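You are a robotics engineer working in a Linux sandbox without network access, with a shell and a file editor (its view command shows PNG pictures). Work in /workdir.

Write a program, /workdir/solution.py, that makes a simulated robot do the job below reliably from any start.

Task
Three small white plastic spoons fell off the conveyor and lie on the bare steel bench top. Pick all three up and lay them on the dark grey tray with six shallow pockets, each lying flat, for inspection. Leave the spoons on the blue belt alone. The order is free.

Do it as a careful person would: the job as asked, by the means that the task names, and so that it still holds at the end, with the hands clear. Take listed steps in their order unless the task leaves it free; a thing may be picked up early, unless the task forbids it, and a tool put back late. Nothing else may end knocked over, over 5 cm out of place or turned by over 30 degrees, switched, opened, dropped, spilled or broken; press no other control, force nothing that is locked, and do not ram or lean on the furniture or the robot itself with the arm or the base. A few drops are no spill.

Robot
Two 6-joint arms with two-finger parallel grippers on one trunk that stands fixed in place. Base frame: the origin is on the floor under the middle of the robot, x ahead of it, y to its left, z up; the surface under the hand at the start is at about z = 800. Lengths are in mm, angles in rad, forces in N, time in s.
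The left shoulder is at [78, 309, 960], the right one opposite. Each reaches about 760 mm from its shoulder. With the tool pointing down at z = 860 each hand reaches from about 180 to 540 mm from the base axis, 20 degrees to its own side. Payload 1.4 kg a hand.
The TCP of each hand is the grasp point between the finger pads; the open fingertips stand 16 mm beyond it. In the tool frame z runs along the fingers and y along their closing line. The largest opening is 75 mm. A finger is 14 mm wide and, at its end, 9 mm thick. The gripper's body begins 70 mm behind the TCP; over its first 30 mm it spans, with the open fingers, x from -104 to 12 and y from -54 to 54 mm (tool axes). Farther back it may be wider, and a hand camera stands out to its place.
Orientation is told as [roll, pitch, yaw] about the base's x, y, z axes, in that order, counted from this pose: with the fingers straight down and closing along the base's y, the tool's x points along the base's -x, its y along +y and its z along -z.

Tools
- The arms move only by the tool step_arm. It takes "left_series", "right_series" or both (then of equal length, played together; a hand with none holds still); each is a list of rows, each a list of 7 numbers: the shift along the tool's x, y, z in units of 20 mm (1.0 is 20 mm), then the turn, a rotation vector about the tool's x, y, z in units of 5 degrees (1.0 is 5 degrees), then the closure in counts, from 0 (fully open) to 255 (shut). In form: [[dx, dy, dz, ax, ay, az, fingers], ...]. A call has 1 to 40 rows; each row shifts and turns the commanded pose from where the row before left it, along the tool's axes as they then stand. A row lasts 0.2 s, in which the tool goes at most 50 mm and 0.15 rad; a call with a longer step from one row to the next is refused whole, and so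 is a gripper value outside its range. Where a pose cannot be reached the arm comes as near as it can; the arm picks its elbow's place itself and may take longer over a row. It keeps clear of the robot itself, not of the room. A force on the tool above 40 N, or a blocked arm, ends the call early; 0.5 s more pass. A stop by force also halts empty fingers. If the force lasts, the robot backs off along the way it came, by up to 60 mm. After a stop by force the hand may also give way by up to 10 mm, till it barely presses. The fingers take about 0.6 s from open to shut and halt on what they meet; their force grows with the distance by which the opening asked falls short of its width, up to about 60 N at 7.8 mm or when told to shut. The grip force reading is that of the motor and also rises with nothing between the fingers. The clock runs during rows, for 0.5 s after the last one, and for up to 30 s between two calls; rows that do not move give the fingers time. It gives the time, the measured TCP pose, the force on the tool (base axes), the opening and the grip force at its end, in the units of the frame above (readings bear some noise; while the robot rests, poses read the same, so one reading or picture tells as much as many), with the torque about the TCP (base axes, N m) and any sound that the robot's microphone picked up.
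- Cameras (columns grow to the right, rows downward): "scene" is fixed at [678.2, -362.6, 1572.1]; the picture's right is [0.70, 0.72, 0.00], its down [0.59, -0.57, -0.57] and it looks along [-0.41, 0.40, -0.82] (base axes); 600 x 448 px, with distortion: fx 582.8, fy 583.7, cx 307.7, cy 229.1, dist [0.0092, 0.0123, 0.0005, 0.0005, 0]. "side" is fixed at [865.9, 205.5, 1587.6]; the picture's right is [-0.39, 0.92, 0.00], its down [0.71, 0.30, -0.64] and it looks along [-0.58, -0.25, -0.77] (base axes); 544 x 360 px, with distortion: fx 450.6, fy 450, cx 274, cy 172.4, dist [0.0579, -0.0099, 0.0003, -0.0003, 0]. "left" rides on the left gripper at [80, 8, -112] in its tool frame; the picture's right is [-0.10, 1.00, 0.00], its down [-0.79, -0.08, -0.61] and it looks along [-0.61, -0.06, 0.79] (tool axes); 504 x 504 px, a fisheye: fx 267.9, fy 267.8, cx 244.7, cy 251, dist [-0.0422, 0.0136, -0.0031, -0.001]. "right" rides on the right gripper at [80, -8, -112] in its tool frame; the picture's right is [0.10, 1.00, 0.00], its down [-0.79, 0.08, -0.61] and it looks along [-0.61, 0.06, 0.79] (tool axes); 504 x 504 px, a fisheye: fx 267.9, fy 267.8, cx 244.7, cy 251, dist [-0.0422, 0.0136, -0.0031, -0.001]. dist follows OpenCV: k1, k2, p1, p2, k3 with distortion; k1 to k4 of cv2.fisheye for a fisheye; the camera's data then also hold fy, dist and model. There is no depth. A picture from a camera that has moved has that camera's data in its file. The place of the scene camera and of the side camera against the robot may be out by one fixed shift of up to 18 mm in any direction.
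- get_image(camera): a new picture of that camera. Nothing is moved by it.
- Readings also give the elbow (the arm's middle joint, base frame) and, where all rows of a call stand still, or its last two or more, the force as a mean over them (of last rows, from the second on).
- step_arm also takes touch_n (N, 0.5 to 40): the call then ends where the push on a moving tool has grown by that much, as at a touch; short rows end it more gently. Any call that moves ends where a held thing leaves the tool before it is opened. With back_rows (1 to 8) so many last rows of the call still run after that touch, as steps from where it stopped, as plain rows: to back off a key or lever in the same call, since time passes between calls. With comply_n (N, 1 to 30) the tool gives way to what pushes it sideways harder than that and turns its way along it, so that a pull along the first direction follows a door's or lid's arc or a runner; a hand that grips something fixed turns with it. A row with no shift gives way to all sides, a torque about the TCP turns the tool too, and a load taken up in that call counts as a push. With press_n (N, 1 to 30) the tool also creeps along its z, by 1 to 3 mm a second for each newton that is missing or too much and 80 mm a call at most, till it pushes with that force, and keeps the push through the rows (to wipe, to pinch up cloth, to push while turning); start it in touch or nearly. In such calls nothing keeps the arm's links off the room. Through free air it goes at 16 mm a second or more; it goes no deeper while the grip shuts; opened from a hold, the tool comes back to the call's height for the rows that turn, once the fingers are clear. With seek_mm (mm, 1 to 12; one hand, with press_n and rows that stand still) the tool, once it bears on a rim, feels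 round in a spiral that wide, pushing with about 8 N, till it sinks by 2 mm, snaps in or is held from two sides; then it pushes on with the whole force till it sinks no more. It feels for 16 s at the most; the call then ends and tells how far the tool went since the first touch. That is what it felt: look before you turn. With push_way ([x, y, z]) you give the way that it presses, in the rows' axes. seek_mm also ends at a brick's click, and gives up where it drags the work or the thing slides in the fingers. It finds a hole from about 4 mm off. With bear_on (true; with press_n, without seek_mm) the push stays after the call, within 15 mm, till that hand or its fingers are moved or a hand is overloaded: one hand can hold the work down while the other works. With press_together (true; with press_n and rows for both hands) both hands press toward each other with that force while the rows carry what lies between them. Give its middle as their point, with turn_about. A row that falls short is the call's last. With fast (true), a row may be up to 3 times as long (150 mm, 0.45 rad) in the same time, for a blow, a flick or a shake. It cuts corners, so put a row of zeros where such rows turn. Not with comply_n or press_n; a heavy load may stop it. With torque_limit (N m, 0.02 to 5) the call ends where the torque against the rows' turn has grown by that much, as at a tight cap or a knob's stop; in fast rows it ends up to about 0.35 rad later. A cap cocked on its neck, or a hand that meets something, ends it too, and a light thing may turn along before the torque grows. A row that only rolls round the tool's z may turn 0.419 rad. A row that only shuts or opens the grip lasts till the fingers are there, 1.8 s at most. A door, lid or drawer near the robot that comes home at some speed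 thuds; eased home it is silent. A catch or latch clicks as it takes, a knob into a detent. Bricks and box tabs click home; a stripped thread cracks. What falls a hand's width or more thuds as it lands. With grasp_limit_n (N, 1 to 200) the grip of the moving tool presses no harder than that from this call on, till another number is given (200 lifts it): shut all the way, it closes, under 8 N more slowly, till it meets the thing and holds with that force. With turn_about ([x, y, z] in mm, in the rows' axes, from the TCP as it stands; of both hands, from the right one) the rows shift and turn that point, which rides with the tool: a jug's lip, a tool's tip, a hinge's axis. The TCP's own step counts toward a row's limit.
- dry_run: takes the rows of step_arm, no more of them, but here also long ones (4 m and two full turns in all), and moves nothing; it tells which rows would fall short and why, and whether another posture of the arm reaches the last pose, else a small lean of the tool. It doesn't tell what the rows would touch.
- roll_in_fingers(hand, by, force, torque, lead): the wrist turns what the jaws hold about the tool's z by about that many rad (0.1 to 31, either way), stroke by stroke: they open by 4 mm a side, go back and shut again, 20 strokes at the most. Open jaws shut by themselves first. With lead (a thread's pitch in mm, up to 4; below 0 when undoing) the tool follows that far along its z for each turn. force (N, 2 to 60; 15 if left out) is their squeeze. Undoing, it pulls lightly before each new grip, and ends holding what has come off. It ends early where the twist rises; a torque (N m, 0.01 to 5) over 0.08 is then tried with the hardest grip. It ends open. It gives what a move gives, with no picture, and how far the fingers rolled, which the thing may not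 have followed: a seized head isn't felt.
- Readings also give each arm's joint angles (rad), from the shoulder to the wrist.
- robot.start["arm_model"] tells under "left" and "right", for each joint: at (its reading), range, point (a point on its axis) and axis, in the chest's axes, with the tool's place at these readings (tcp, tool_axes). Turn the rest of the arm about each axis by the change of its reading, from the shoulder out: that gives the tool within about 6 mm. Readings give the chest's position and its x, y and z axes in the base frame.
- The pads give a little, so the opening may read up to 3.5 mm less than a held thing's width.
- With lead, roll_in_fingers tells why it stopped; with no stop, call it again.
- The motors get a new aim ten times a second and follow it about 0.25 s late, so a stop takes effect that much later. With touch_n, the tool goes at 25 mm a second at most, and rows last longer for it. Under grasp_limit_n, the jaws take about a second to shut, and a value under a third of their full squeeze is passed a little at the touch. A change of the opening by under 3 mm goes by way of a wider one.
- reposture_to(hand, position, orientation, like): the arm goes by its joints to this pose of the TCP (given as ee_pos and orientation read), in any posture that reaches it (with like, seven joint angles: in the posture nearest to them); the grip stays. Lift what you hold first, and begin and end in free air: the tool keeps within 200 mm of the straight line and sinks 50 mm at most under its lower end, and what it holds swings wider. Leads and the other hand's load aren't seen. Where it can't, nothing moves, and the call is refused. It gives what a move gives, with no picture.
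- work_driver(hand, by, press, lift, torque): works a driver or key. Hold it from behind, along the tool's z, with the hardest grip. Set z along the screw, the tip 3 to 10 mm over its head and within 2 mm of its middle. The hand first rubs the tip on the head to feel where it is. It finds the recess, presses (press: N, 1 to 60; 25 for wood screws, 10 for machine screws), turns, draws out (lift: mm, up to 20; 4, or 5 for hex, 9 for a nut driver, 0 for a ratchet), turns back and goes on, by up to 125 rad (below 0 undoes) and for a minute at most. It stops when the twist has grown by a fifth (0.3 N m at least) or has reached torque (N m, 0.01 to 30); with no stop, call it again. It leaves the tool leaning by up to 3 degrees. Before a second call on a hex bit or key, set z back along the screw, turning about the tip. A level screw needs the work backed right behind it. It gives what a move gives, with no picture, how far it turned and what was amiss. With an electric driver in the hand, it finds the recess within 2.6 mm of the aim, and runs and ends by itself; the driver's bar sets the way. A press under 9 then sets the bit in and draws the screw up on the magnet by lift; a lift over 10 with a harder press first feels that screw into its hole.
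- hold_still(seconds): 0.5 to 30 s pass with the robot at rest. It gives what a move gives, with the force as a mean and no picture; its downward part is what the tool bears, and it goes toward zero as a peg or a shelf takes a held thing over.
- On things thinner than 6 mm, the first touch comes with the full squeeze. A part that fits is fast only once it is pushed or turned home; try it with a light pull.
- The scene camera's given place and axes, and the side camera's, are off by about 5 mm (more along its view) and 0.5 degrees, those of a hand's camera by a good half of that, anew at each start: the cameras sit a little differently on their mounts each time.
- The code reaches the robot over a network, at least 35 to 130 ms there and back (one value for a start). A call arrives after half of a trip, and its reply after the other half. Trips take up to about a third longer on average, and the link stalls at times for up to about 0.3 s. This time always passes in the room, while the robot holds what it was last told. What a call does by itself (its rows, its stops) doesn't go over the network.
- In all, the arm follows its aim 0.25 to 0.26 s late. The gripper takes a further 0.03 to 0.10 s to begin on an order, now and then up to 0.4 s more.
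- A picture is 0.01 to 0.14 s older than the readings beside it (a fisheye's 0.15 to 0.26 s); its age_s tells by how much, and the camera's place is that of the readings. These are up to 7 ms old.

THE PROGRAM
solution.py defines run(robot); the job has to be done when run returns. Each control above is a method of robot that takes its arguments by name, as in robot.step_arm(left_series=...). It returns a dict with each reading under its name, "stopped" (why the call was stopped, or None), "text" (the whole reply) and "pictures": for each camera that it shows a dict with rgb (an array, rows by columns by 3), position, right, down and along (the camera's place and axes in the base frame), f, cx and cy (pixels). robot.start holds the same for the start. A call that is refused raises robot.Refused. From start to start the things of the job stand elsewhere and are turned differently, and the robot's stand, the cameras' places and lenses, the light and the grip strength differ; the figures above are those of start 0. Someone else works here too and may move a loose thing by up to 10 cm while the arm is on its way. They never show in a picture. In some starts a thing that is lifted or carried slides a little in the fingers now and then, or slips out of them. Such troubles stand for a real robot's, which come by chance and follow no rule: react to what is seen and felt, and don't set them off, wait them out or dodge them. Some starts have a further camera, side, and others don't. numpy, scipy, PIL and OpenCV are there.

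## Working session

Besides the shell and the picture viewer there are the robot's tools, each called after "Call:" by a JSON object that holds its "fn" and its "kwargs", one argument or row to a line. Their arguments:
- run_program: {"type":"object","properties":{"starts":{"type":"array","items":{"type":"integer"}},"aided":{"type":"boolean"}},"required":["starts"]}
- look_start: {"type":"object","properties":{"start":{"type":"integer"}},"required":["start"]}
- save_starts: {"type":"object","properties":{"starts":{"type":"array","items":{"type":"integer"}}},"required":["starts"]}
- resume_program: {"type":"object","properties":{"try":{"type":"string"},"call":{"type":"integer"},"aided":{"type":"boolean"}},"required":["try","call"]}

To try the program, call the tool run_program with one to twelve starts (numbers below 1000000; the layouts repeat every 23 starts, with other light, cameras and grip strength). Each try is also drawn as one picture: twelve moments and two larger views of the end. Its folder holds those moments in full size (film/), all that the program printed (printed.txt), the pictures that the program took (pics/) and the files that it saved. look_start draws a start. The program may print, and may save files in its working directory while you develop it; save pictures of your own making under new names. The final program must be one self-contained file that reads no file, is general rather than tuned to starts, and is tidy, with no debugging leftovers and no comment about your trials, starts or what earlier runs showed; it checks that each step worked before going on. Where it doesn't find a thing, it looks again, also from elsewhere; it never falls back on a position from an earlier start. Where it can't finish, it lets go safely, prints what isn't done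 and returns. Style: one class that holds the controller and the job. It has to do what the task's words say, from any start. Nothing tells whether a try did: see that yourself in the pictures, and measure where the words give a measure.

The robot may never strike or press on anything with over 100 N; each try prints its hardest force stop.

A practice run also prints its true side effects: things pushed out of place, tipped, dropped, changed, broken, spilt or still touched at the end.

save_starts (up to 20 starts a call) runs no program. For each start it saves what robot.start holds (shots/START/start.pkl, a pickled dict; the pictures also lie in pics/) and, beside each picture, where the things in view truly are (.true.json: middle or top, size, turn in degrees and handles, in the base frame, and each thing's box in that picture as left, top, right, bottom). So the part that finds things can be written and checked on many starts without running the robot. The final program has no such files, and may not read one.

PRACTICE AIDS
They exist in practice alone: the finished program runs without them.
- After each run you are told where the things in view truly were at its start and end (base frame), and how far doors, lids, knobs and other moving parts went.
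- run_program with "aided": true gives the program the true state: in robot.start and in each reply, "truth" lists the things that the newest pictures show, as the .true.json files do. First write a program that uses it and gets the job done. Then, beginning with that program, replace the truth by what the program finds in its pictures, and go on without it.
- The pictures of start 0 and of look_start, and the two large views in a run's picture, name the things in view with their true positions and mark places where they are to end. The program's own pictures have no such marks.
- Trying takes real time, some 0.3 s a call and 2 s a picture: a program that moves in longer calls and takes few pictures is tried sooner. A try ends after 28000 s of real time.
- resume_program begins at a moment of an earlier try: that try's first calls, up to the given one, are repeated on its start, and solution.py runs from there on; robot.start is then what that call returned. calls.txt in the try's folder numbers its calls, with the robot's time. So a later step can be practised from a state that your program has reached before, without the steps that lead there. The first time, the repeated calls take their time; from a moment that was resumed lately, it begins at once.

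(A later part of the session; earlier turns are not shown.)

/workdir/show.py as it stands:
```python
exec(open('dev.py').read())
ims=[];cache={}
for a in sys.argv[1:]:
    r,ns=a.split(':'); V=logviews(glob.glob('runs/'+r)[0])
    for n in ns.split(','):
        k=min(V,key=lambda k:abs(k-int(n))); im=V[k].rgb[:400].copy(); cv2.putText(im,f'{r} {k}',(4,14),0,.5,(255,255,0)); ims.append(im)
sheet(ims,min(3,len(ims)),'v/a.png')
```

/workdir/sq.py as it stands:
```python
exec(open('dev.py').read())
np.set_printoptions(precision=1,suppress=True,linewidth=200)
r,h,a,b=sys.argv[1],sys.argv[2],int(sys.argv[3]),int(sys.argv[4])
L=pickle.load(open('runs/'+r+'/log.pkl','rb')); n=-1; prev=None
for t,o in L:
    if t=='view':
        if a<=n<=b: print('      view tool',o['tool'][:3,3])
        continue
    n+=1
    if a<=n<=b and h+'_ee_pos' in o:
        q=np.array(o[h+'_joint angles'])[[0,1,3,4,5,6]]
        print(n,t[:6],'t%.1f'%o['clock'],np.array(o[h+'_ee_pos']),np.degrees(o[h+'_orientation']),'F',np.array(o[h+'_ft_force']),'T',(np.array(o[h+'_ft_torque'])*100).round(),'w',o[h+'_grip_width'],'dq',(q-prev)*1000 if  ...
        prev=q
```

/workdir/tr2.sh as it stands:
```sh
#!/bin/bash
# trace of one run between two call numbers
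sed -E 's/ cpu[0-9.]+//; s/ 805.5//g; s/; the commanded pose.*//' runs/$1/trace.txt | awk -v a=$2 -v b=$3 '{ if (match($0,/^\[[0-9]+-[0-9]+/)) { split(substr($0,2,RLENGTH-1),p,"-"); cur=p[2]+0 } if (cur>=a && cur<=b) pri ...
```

View /workdir/runs/010_start2/film.png

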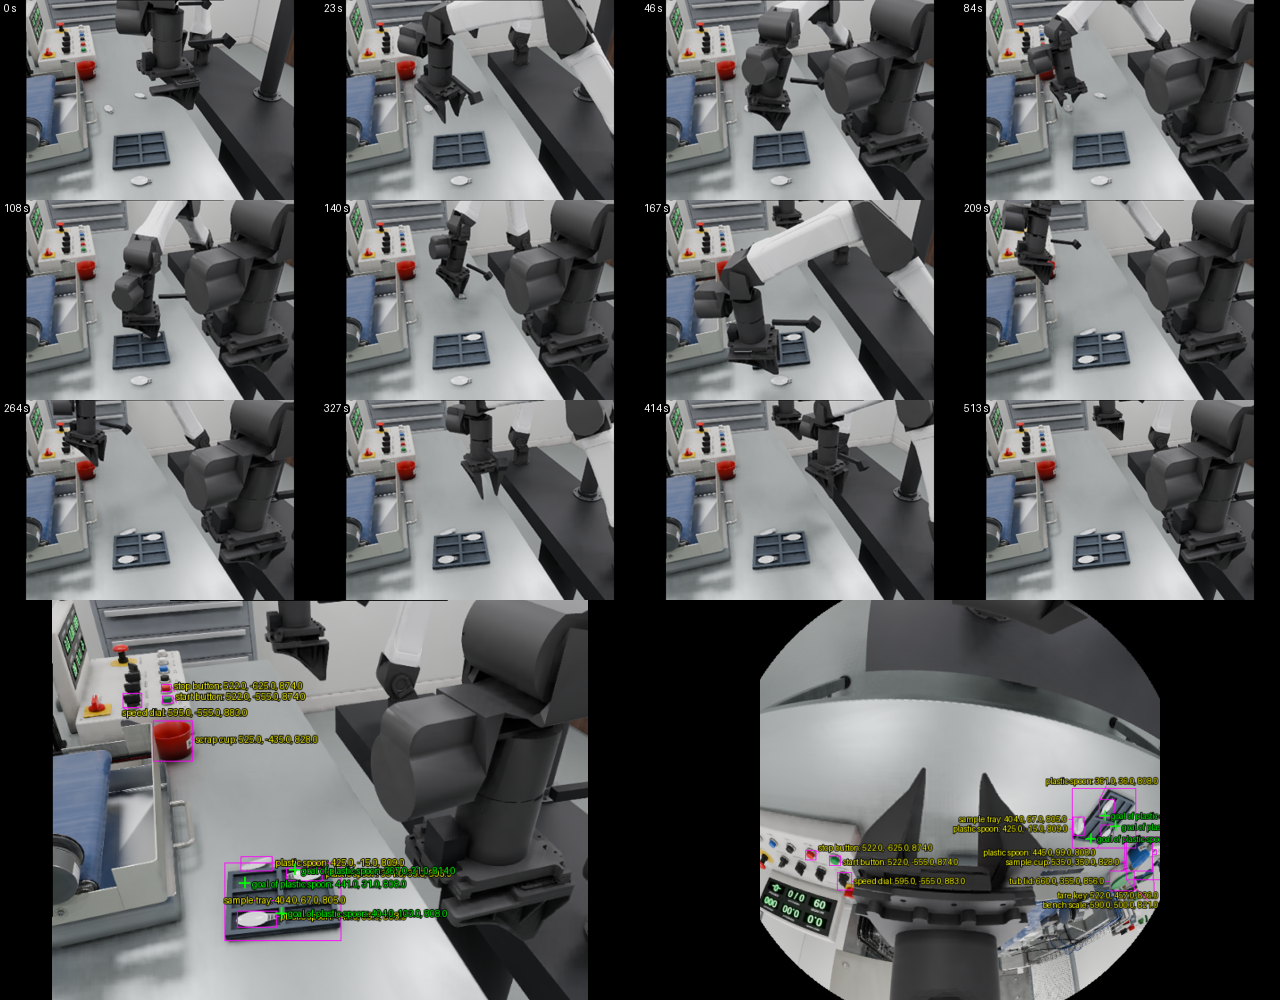

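```bash
cd /workdir && python sq.py 010_start2 right 270 281 | cut -c1-190; ./tr2.sh 010_start12 83 93; ./tr2.sh 008_start16 269 341 | grep -E "set_fingers|touch_down|match"; python show.py 010_start2:113,116,281 008_start16:286,339 008_start1:201
```

```text
270 hold_s t406.9 [ 231.4 -328.9  989.4] [ 1.3  4.7 -1. ] F [3.1 0.2 0.8] T [-3. -4. -6.] w 40.1 dq 
      view tool [570.4 462.9 912.7]
272 step_a t414.4 [ 231.5 -328.8  989.1] [ 1.3  4.8 -1.1] F [3.2 1.5 1.6] T [-4.  0. -7.] w 40.1 dq [0. 0. 0. 0. 0. 0.]
273 hold_s t415.4 [ 231.5 -328.7  989.1] [ 1.3  4.8 -1.1] F [1.9 0.2 0.4] T [-7.  0. -5.] w 40.1 dq [0. 0. 0. 0. 0. 0.]
274 hold_s t416.5 [ 231.4 -328.7  989.1] [ 1.3  4.8 -1.1] F [2.2 0.9 0.9] T [-3. -4. -5.] w 40.1 dq [0. 0. 1. 0. 0. 0.]
      view tool [221.1 -20.6 908.1]
276 step_a t422.0 [ 231.  -328.4  989.2] [ 1.4  4.9 -1. ] F [1.  1.2 0.3] T [-3. -2.  0.] w 40.1 dq [2. 0. 0. 2. 0. 0.]
277 step_a t425.6 [ 542.2 -327.2  921.1] [  1.  -14.4  -2.8] F [-28.3  -1.9  15.2] T [ 45. -54.  46.] w 39.7 dq [   82.   962. -1056.  -246.    -7.   115.]
278 step_a t426.6 [ 514.5 -326.1  917.4] [ 1.2 -7.3 -2.2] F [ 0.   0.1 -0.1] T [ 2.  8. -1.] w 40.2 dq [ -2.  14. -10. 122.  -6. -14.]
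279 hold_s t427.7 [ 520.7 -326.9  916.3] [ 1.2 -8.9 -2.2] F [-6.9  0.7 -1.1] T [  2. -11.   7.] w 40.2 dq [  0.  -2.   5. -31.   0.   0.]
280 hold_s t428.7 [ 520.7 -326.8  916.4] [ 1.2 -8.9 -2.2] F [-6.4  1.1 -1.9] T [ 1. -9.  8.] w 40.2 dq [0. 0. 0. 0. 0. 0.]
      view tool [ 540.5 -328.   921.9]
[83-83 t112] measure_tray left q1.00 n306 d229 (373.7 44.0 811.8 -1) tilt [0.  0.1]
[79-83 t112] inspect_tray True seated [5] blocked [5] (324.3 -96.6 56)0.83/0 (375.8 -220.8 -161)0.82/0 (178.1 -0.4 126)0.32/0
[83-83 t112] plan right (324.3 -96.6 56) turned 0 lean 0 open 40 cost 0.08
[88-90 t127] settle [-0.5  0.6  1.7] [-0.3  0.3 -0.1] deg F [-0.3, -0.7, 1.4]
     match 0.20 (322.0 -83.1 58) moved (9.1 8.7 0.0 2)
[83-92 t128] pick none
     match 0.88 (463.6 -153.7 814.6 -170) moved (1.7 0.2 0.0 -1)
     match 0.88 (460.7 -153.0 814.6 -168) moved (2.7 -1.2 0.0 2)
[278-284 t390] touch_down h 4.0 [ 1.   0.7 -4.2] [ 0.2 -0.5  0.1] deg F [2.4, 0.4, 3.3]
     match 0.88 (461.2 -153.8 814.6 -169) moved (-0.3 0.9 0.0 -1)
[286-287 t395] set_fingers right 0 -> 8.3 f 9.2 at (461.1 -152.2 832.1 12)
[287-288 t396] set_fingers right 40.0 -> 39.6 f 0.1 at (463.8 -151.4 830.2 12)
     match 0.88 (463.7 -153.5 814.6 -169) moved (1.5 0.4 0.0 1)
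     match 0.88 (461.7 -155.7 814.6 -169) moved (2.4 1.7 0.0 1)
[302-306 t422] touch_down h 4.2 [ 0.7  0.1 -4.3] [ 0.1 -0.4  0.1] deg F [-10.9, -3.4, 1.5]
     match 0.88 (462.1 -156.4 814.6 -169) moved (-0.3 0.8 0.0 -1)
[308-309 t427] set_fingers right 0 -> 1.7 f 25.2 at (465.1 -158.9 841.3 11)
[309-310 t428] set_fingers right 40.0 -> 39.4 f 0.0 at (467.9 -157.5 835.7 11)
     match 0.89 (466.6 -154.7 814.7 -161) moved (1.7 0.1 0.0 1)
[318-319 t445] set_fingers right 33.0 -> 32.5 f 0.0 at (493.8 -120.5 929.8 23)
     match 0.87 (464.1 -156.6 814.7 -161) moved (2.9 1.0 0.0 0)
     match 0.88 (464.4 -157.7 814.7 -162) moved (0.1 1.1 0.0 -1)
[331-337 t463] touch_down h 4.0 [-0.8 -0.2 -4.3] [-0.1 -0.1 -0.1] deg F [5.9, 3.3, 3.5]
     match 0.87 (464.6 -157.6 814.7 -162) moved (-0.3 0.0 0.0 0)
[339-340 t468] set_fingers right 0 -> 1.9 f 26.5 at (466.6 -160.5 838.4 18)
[340-341 t469] set_fingers right 33.0 -> 32.7 f 0.1 at (464.5 -158.7 829.3 18)
```

View /workdir/v/a.png

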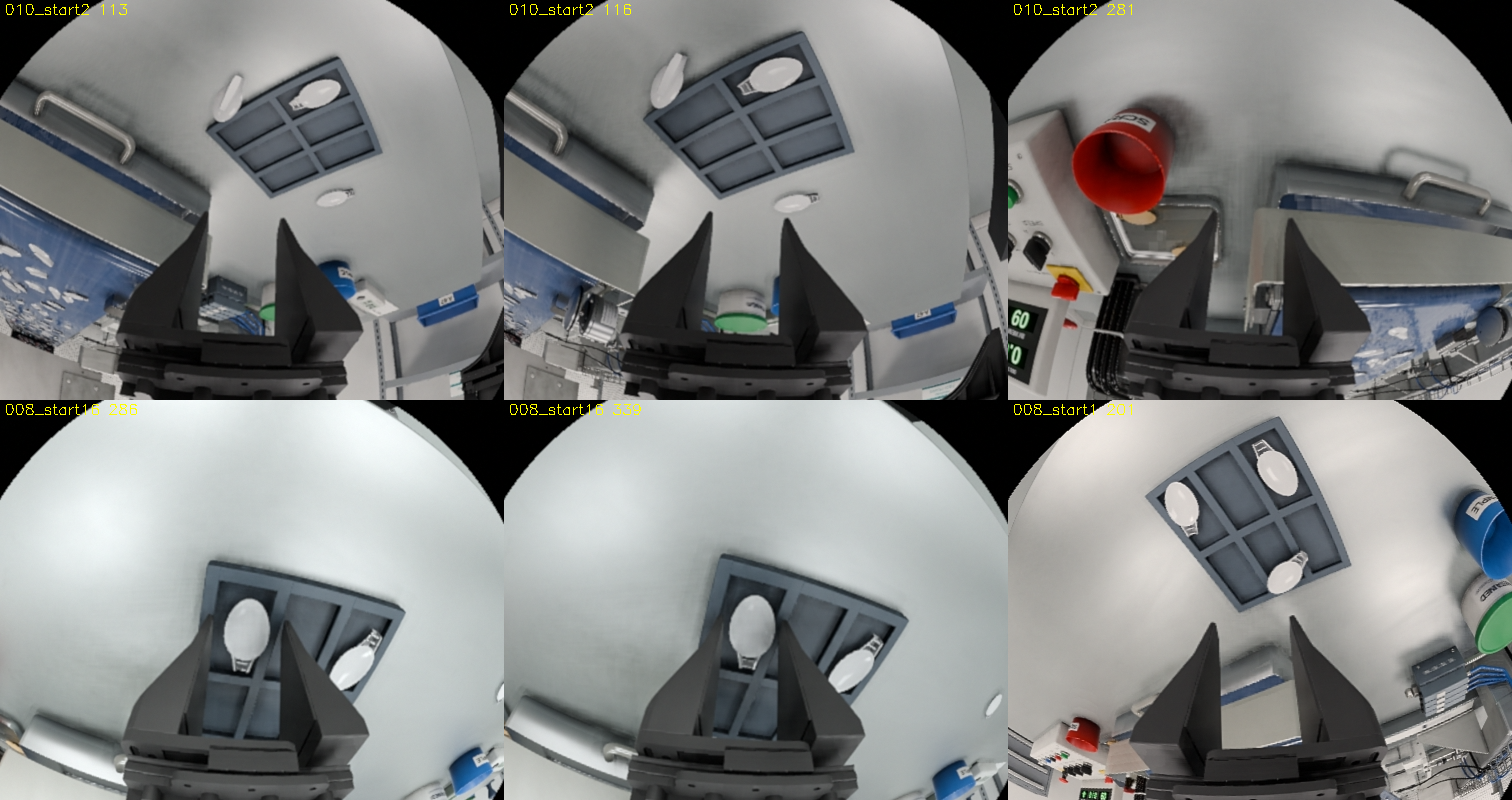

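```bash
cd /workdir && cat build.sh && wc -l src/*.py && cat src/a_head.py
```

```text
#!/bin/bash
cd /workdir
if [ "$1" = final ]; then cat src/[a-d]_*.py > solution.py; else cat src/[a-d]_*.py src/z_dev.py > solution.py; fi
python -c "import ast;ast.parse(open('solution.py').read())" && wc -l solution.py
  339 src/a_head.py
   91 src/b_tray.py
   82 src/c_spoon.py
  542 src/d_job.py
   60 src/z_dev.py
 1114 total
"""Pick the three fallen spoons off the bench and lay each in a pocket of the sample tray.

Lengths are in mm and angles in rad.  A pose is a 4 x 4 matrix.
"""
import itertools
import math
from types import SimpleNamespace

import cv2
import numpy as np
from scipy.ndimage import map_coordinates, maximum_filter
from scipy.spatial.transform import Rotation

HANDS = ("left", "right")
SIDE = {"left": 1.0, "right": -1.0}
OTHER = {"left": "right", "right": "left"}
SPOONS = 3

BENCH_Z = 800.0
SEARCH_AREA = ((150.0, 690.0), (-460.0, 460.0))   # x and y range of the bench within reach

TRAY_SIZE = (152.2, 124.3)
TRAY_HEIGHT = 11.0
TRAY_Z = BENCH_Z + TRAY_HEIGHT
POCKET_SIZE = (64.5, 31.6)
POCKETS = np.array([(36.2 * i, 38.85 * j) for i in (-1, 1) for j in (-1, 0, 1)])
TRAY_SPREAD = np.array([30, 30, 15, 0.08, 0.08, 0.2])     # how far the tray may lie from a guess

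BOWL = (21.0, 13.0)        # half length and half width of a spoon's bowl
STUB = 10.0                # how far the handle's stub stands out from the bowl
SPOON_OUTLINE = np.array([(21, 0, 0), (0, 13, 0), (0, -13, 0), (-31, 4, 0), (-31, -4, 0)], float)
RIM_HEIGHT = 5.5           # height of the bowl's rim over what the spoon lies on

TIP = 16.0                 # the fingertips stand this far beyond the TCP
# A finger as the hand camera sees it, y counted from its pad: straight edges (from, to, outward) and hulls.
FINGER_EDGES = (
    ((-9.2, 0, 10), (-33, 1, -16), (0, -1, 0)), ((6.2, 3.4, 11), (6.2, 6.6, -7), (0, 1, 0)),
    ((6.4, 8.2, -14), (6.5, 18.1, -38), (0, 1, 0)), ((5.9, 1.7, 15.5), (5.9, 2.7, 15.5), (1, 0, 0)),
)
FINGER_HULLS = (
    ((8, -1, 17), (8, 4, 17), (-5, -1, 15), (10, 10, -17), (-22, -1, -20), (10, -1, -17)),
    ((10, 10, -17), (0, 32, -45), (10, 27, -68), (10, -1, -68), (-60, -1, -55), (-22, -1, -20)),
)
TOOL_DOWN = np.diag([-1.0, 1.0, -1.0])
FINGER_HALF_WIDTH = 7.0
FULL_OPENING = 75.0
OPENING = 40.0             # leaves room round a spoon, and keeps the fingers off its neighbours
GRIP_FORCE = 12.0
GUARD_FORCE = 24.0         # ends a descent; the joints' friction alone can read nearly as much

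# How far each joint's aim must lead it before it moves; the shoulder (second) sticks the most.
FRICTION = np.array([0.003, 0.011, 0.006, 0.003, 0.004, 0.004])
SHOULDER, ELBOW, WRIST_ROLL = 1, 2, 5
POSE_WEIGHTS = np.array([1, 1, 1, 25, 25, 40])     # what a mm and a rad of pose error count
# How far the joints' true angles and the arm's true place may lie from the readings.
ARM_ERRORS = np.array([0.015, 0.02, 0.02, 0.05, 0.04, 0.05, 5, 5, 5])

# Heights of the fingertips over the surface that they work on.
LOOK_HEIGHT = 55.0
CARRY_HEIGHT = 35.0
AIM_HEIGHT = 15.0
RELEASE_HEIGHT = 6.0
RELEASE_TOLERANCE = (2.5, 1.3, 1.6)     # along the pocket, across it, and in height

PARK = (250.0, 330.0, 990.0)
SURVEY_POINTS = ((320, 260), (480, 220), (480, 50), (320, 60))    # y counts toward the hand's own side
SURVEY_TURNS = (0.0, 0.7, -0.7, 1.3)
LEANS = np.radians([0, 7, 14, 20, 25, 30])
# Ways to grip: the fingers' turn against the spoon, their opening, and what that way costs in a plan.
GRIPS = ((0.0, OPENING, 0.0), (0.0, 33.0, 1.0), (0.35, OPENING, 1.5), (-0.35, OPENING, 1.5), (math.pi / 2, 66.0, 2.0))
RELAY_COST = 4.0
RELAY_SPOTS = [(x, y) for x in (370, 430) for y in (0, 40, -40, 80, -80, 120, -120, 160, -160, 200, -200)]
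SPOON_SCORE = 0.30         # the least score at which a find may be a spoon
CLOSE_SCORE = 0.38         # the least that a spoon scores from close by
SURE_SCORE = 0.42          # clutter stays under this
ROUNDS = 30


# ---------------------------------------------------------------- geometry

def pose(rotation=np.eye(3), position=(0, 0, 0)):
    matrix = np.eye(4)
    matrix[:3, :3], matrix[:3, 3] = rotation, position
    return matrix


def turn(vector):
    return cv2.Rodrigues(np.asarray(vector, float))[0]


def turn_vector(rotation):
    return Rotation.from_matrix(rotation).as_rotvec()


def nudge(x):
    """The pose of a small motion: three shifts, then a rotation vector."""
    return pose(turn(x[3:6]), x[:3])


def flat_pose(x, y, z, yaw):
    return pose(turn((0, 0, yaw)), (x, y, z))


def apply(matrix, points):
    return np.asarray(points, float) @ matrix[:3, :3].T + matrix[:3, 3]


def inverse(matrix):
    return pose(matrix[:3, :3].T, -matrix[:3, :3].T @ matrix[:3, 3])


def heading(matrix):
    """Yaw of a pose, taken from its y axis, which stays level when a tool leans."""
    return math.atan2(-matrix[0, 1], matrix[1, 1])


def wrap(angle, period=2 * math.pi):
    return (angle + period / 2) % period - period / 2


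def difference(a, b):
    """The shift and the rotation vector, in base axes, that take pose b to pose a."""
    return np.r_[a[:3, 3] - b[:3, 3], turn_vector(a[:3, :3] @ b[:3, :3].T)]


def raised(matrix, height):
    return pose(position=(0, 0, height)) @ matrix


def gap(a, b):
    """Level distance between two poses."""
    return float(np.linalg.norm(a[:2, 3] - b[:2, 3]))


def arm_chain(start, hand):
    """The moving joints of an arm, in the base frame."""
    model = start["arm_model"][hand]
    chest = pose(np.array(start["chest axes"]).T, start["chest position"])
    axes = np.array(model["axis"], float) @ chest[:3, :3].T
    used = np.linalg.norm(axes, axis=1) > 0.5
    return SimpleNamespace(
        used=used, at=np.array(model["at"])[used], limits=np.array(model["range"])[used],
        points=apply(chest, model["point"])[used],
        axes=axes[used] / np.linalg.norm(axes[used], axis=1, keepdims=True),
        tool=chest @ pose(np.array(model["tool_axes"]).T, model["tcp"]))


def forward(chain, joints):
    """Tool pose and Jacobian at these joint angles."""
    link, points, axes = np.eye(4), [], []
    for point, axis, angle in zip(chain.points, chain.axes, joints - chain.at):
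        points.append(apply(link, point))
        axes.append(link[:3, :3] @ axis)
        rotation = turn(axis * angle)
        link = link @ pose(rotation, point - rotation @ point)
    tool = link @ chain.tool
    return tool, np.hstack([np.cross(axes, tool[:3, 3] - np.array(points)), axes]).T


def solve_arm(chain, tool):
    """Joint angles, elbow up, that bring the tool as near to a pose as they can, and the miss that is left."""
    def bearing(point):
        return math.atan2(point[1] - chain.points[0, 1], point[0] - chain.points[0, 0])

    swing = (bearing(tool[:3, 3]) - bearing(chain.points[3])) * chain.axes[0, 2]
    roll = wrap(heading(tool) - bearing(tool[:3, 3])) * chain.axes[WRIST_ROLL, 2]
    joints = np.array([chain.at[0] + swing, 0.7, 2.0, 0.7, math.pi / 2, np.clip(roll, -2, 2)])
    weights = np.array([1, 1, 1, 200, 200, 200])
    for _ in range(25):
        reached, slope = forward(chain, joints)
        miss, slope = difference(tool, reached) * weights, slope * weights[:, None]
        if np.linalg.norm(miss) < 0.1:
            break
        change = np.linalg.solve(slope.T @ slope + 30 * np.eye(6), slope.T @ miss)
        joints = np.clip(joints + change * min(1, 0.4 / abs(change).max()), *chain.limits.T)
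    return joints, float(np.linalg.norm(miss))


def rows_between(first, last, pace):
    """Rows without the closure that lead straight from one tool pose to another, pace mm at a time."""
    yaws = heading(first), heading(last)
    start, end = (turn((0, 0, -yaw)) @ matrix[:3, :3] for yaw, matrix in zip(yaws, (first, last)))
    tilt, shift = turn_vector(start.T @ end), last[:3, 3] - first[:3, 3]
    count = math.ceil(max(np.linalg.norm(shift) / pace, (abs(yaws[1] - yaws[0]) + np.linalg.norm(tilt)) / 0.13, 1))
    path = [pose(turn((0, 0, np.interp(s, (0, 1), yaws))) @ start @ turn(s * tilt), first[:3, 3] + s * shift)
            for s in np.linspace(0, 1, count + 1)]
    steps = [inverse(before) @ after for before, after in zip(path, path[1:])]
    return [np.r_[step[:3, 3] / 20, np.degrees(turn_vector(step[:3, :3])) / 5].tolist() for step in steps]


def tool_over(place, lean, height=0.0):
    """The tool whose pads straddle a bowl at this place, leaning along it, its tips height over the support."""
    lowest = TIP * math.cos(lean) + FINGER_HALF_WIDTH * math.sin(lean)
    back = (lowest - RIM_HEIGHT) * math.tan(lean) - 4 * math.sin(lean)
    return place @ pose(turn((0, -lean, 0)) @ TOOL_DOWN, (-back, 0, lowest - RIM_HEIGHT + height))


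# ---------------------------------------------------------------- cameras

def make_view(picture):
    axes = np.array([picture["right"], picture["down"], picture["along"]], float).T
    grey = cv2.cvtColor(np.ascontiguousarray(picture["rgb"]), cv2.COLOR_RGB2GRAY).astype(np.float32)
    view = SimpleNamespace(
        rgb=picture["rgb"], grey=grey, pose=pose(Rotation.from_matrix(axes).as_matrix(), picture["position"]),
        focal=np.array([picture["f"], picture.get("fy", picture["f"])], float),
        centre=np.array([picture["cx"], picture["cy"]], float),
        dist=np.array(picture.get("dist", np.zeros(5)), float),
        fisheye=picture.get("model") == "fisheye",
        clear=np.zeros(grey.shape, np.uint8))
    view.clear[3:-3, 3:-3] = 1
    if view.fisheye:
        rows, columns = np.indices(grey.shape)
        view.clear[np.hypot(columns - view.centre[0], rows - view.centre[1]) > view.focal[0]] = 0
    return view


def pixels(view, points, frame=None):
    """Where points appear; frame takes them to the camera's axes (default: base points)."""
    x, y, z = np.moveaxis(apply(inverse(view.pose) if frame is None else frame, points), -1, 0)
    k = view.dist
    if view.fisheye:
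        radius = np.hypot(x, y) + 1e-9
        angle = np.arctan2(radius, z)
        a2 = np.minimum(angle, 1.3) ** 2
        scale = angle * (1 + a2 * (k[0] + a2 * (k[1] + a2 * (k[2] + a2 * k[3])))) / radius
        u, v = x * scale, y * scale
    else:
        x, y = x / np.maximum(z, 1.0), y / np.maximum(z, 1.0)
        r2 = np.minimum(x * x + y * y, 1.0)
        scale = 1 + r2 * (k[0] + r2 * (k[1] + r2 * k[4]))
        u = x * scale + 2 * k[2] * x * y + k[3] * (r2 + 2 * x * x)
        v = y * scale + 2 * k[3] * x * y + k[2] * (r2 + 2 * y * y)
    return np.stack([u, v], -1) * view.focal + view.centre


def sample(image, uv, order=1):
    return map_coordinates(image, [uv[..., 1], uv[..., 0]], order=order)


def in_sight(view, points):
    return bool(sample(view.clear, pixels(view, points), 0).all())


def hide_gripper(view, tool_in_camera, opening):
    """Mark the part of a hand camera's picture that its own gripper covers."""
    hidden = np.zeros_like(view.clear)
    for side in (-1, 1):
        for hull in FINGER_HULLS:
            corners = (np.array(hull, float) + (0, opening / 2, 0)) * (1, side, 1)
            outline = cv2.convexHull(np.round(pixels(view, corners, tool_in_camera)).astype(np.int32))
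            cv2.fillConvexPoly(hidden, outline, 1)
    hidden[int(pixels(view, (10, 0, -58), tool_in_camera)[1]):] = 1
    view.clear[cv2.dilate(hidden, np.ones((9, 9), np.uint8)) > 0] = 0


def top_view(view, area, plane, step):
    """The picture laid flat on a plane: brightness, validity, and the x and y of its cells."""
    xs, ys = (np.arange(low, high, step) for low, high in area)
    x, y = np.meshgrid(xs, ys)
    uv = pixels(view, apply(plane, np.stack([x, y, np.zeros_like(x)], -1))).astype(np.float32)
    grey = cv2.remap(view.grey, uv, None, cv2.INTER_CUBIC, borderMode=cv2.BORDER_REPLICATE)
    clear = cv2.remap(view.clear, uv, None, cv2.INTER_NEAREST)
    return np.maximum(grey, 0), clear.astype(np.float32), xs, ys


def stencil_grid(radius, step, yaw):
    """Coordinates along and across yaw for the cells of a square stencil."""
    ticks = np.arange(-round(radius / step), round(radius / step) + 1) * step
    x, y = np.meshgrid(ticks, ticks)
    return x * math.cos(yaw) + y * math.sin(yaw), y * math.cos(yaw) - x * math.sin(yaw)


def correlate(image, stencil):
    return cv2.filter2D(image, -1, stencil.astype(np.float32), borderType=cv2.BORDER_CONSTANT)


def peaks(scores, yaws, xs, ys, z, spacing, least, most):
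    """Best local maxima of a stack of score maps, as (score, pose)."""
    best = scores.max(0)
    cells = np.argwhere((best == maximum_filter(best, int(spacing / (xs[1] - xs[0])))) & (best > least))
    cells = sorted(map(tuple, cells), key=lambda cell: -best[cell])[:most]
    return [(float(best[i, j]), flat_pose(xs[j], ys[i], z, yaws[scores[:, i, j].argmax()])) for i, j in cells]


def edge_marks(start, end, outward, spacing):
    """Marks along a straight edge of a model; each is a point, the edge's direction and its outward normal."""
    length = math.dist(start, end)
    points = np.linspace(start, end, int(length / spacing) + 1)
    return np.array([(point, np.subtract(end, start) / length, outward) for point in points])


def find_edges(view, image, frame, marks, signs, reach):
    """Search across edge marks for the steepest rise (sign 1) or fall (-1) along their normals."""
    points, tangents, normals = marks.transpose(1, 0, 2)
    uv = pixels(view, points, frame)
    along = pixels(view, points + tangents, frame) - uv
    along /= np.linalg.norm(along, axis=1, keepdims=True) + 1e-9
    across = along[:, ::-1] * (1, -1)
    across *= np.sign(np.sum((pixels(view, points + normals, frame) - uv) * across, 1, keepdims=True))
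    offsets = np.arange(-reach - 1, reach + 1.01, 0.5)
    line = uv[:, None] + offsets[:, None] * across[:, None]
    profile = np.mean([sample(image, line + shift * along[:, None]) for shift in (-1, 0, 1)], 0)
    slope = (profile[:, 4:] - profile[:, :-4]) * np.reshape(signs, (-1, 1))
    index = np.clip(slope.argmax(1), 1, slope.shape[1] - 2)
    before, peak, after = (slope[np.arange(len(index)), index + i] for i in (-1, 0, 1))
    fine = 0.25 * (before - after) / np.minimum(before - 2 * peak + after, -1e-6)
    offset = offsets[2:-2][index] + np.clip(fine, -0.5, 0.5)
    return SimpleNamespace(
        points=points, uv=uv + offset[:, None] * across, across=across, profile=profile,
        strength=np.where((peak >= before) & (peak >= after), peak, 0.0),
        seen=sample(view.clear, line, 0).all(1))


def fit_edges(view, frame, edges, use, prior_frame, spread, tolerance):
    """Move a model, tied to prior_frame by spread, onto found edges; gives its frame and the misses."""
    def misses(x):
        uv = pixels(view, edges.points[use], prior_frame @ nudge(x * spread))
        return np.sum((uv - edges.uv[use]) * edges.across[use], 1)

    moved = inverse(prior_frame) @ frame
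    x = np.r_[moved[:3, 3], turn_vector(moved[:3, :3])] / spread
    for _ in range(5):
        miss = misses(x)
        slope = np.stack([(misses(x + 1e-3 * e) - miss) / 1e-3 for e in np.eye(6)], 1)
        weighted = slope.T / (1 + (miss / tolerance) ** 2) / tolerance ** 2 / 4
        x = x - np.linalg.solve(weighted @ slope + np.eye(6), weighted @ miss + x)
    return prior_frame @ nudge(x * spread), misses(x)


def fit_fingers(view, tool_in_camera, opening):
    """The tool's pose in the camera's axes, fitted to the fingers' outline; None if that is unclear."""
    marks = np.vstack([edge_marks(*edge, 3) for edge in FINGER_EDGES])
    marks[:, 0, 1] += opening / 2
    marks, frame = np.vstack([marks, marks * (1, -1, 1)]), tool_in_camera
    spread = np.array([4, 4, 4, 0.004, 0.004, 0.004])
    for reach in (12, 6, 3, 2):
        edges = find_edges(view, view.grey / view.grey.mean(), frame, marks, 1, reach)
        frame, misses = fit_edges(view, frame, edges, edges.strength > 0.12, tool_in_camera, spread, reach / 5)
    return frame if np.sum(abs(misses) < 0.6) > 0.7 * len(marks) else None
```

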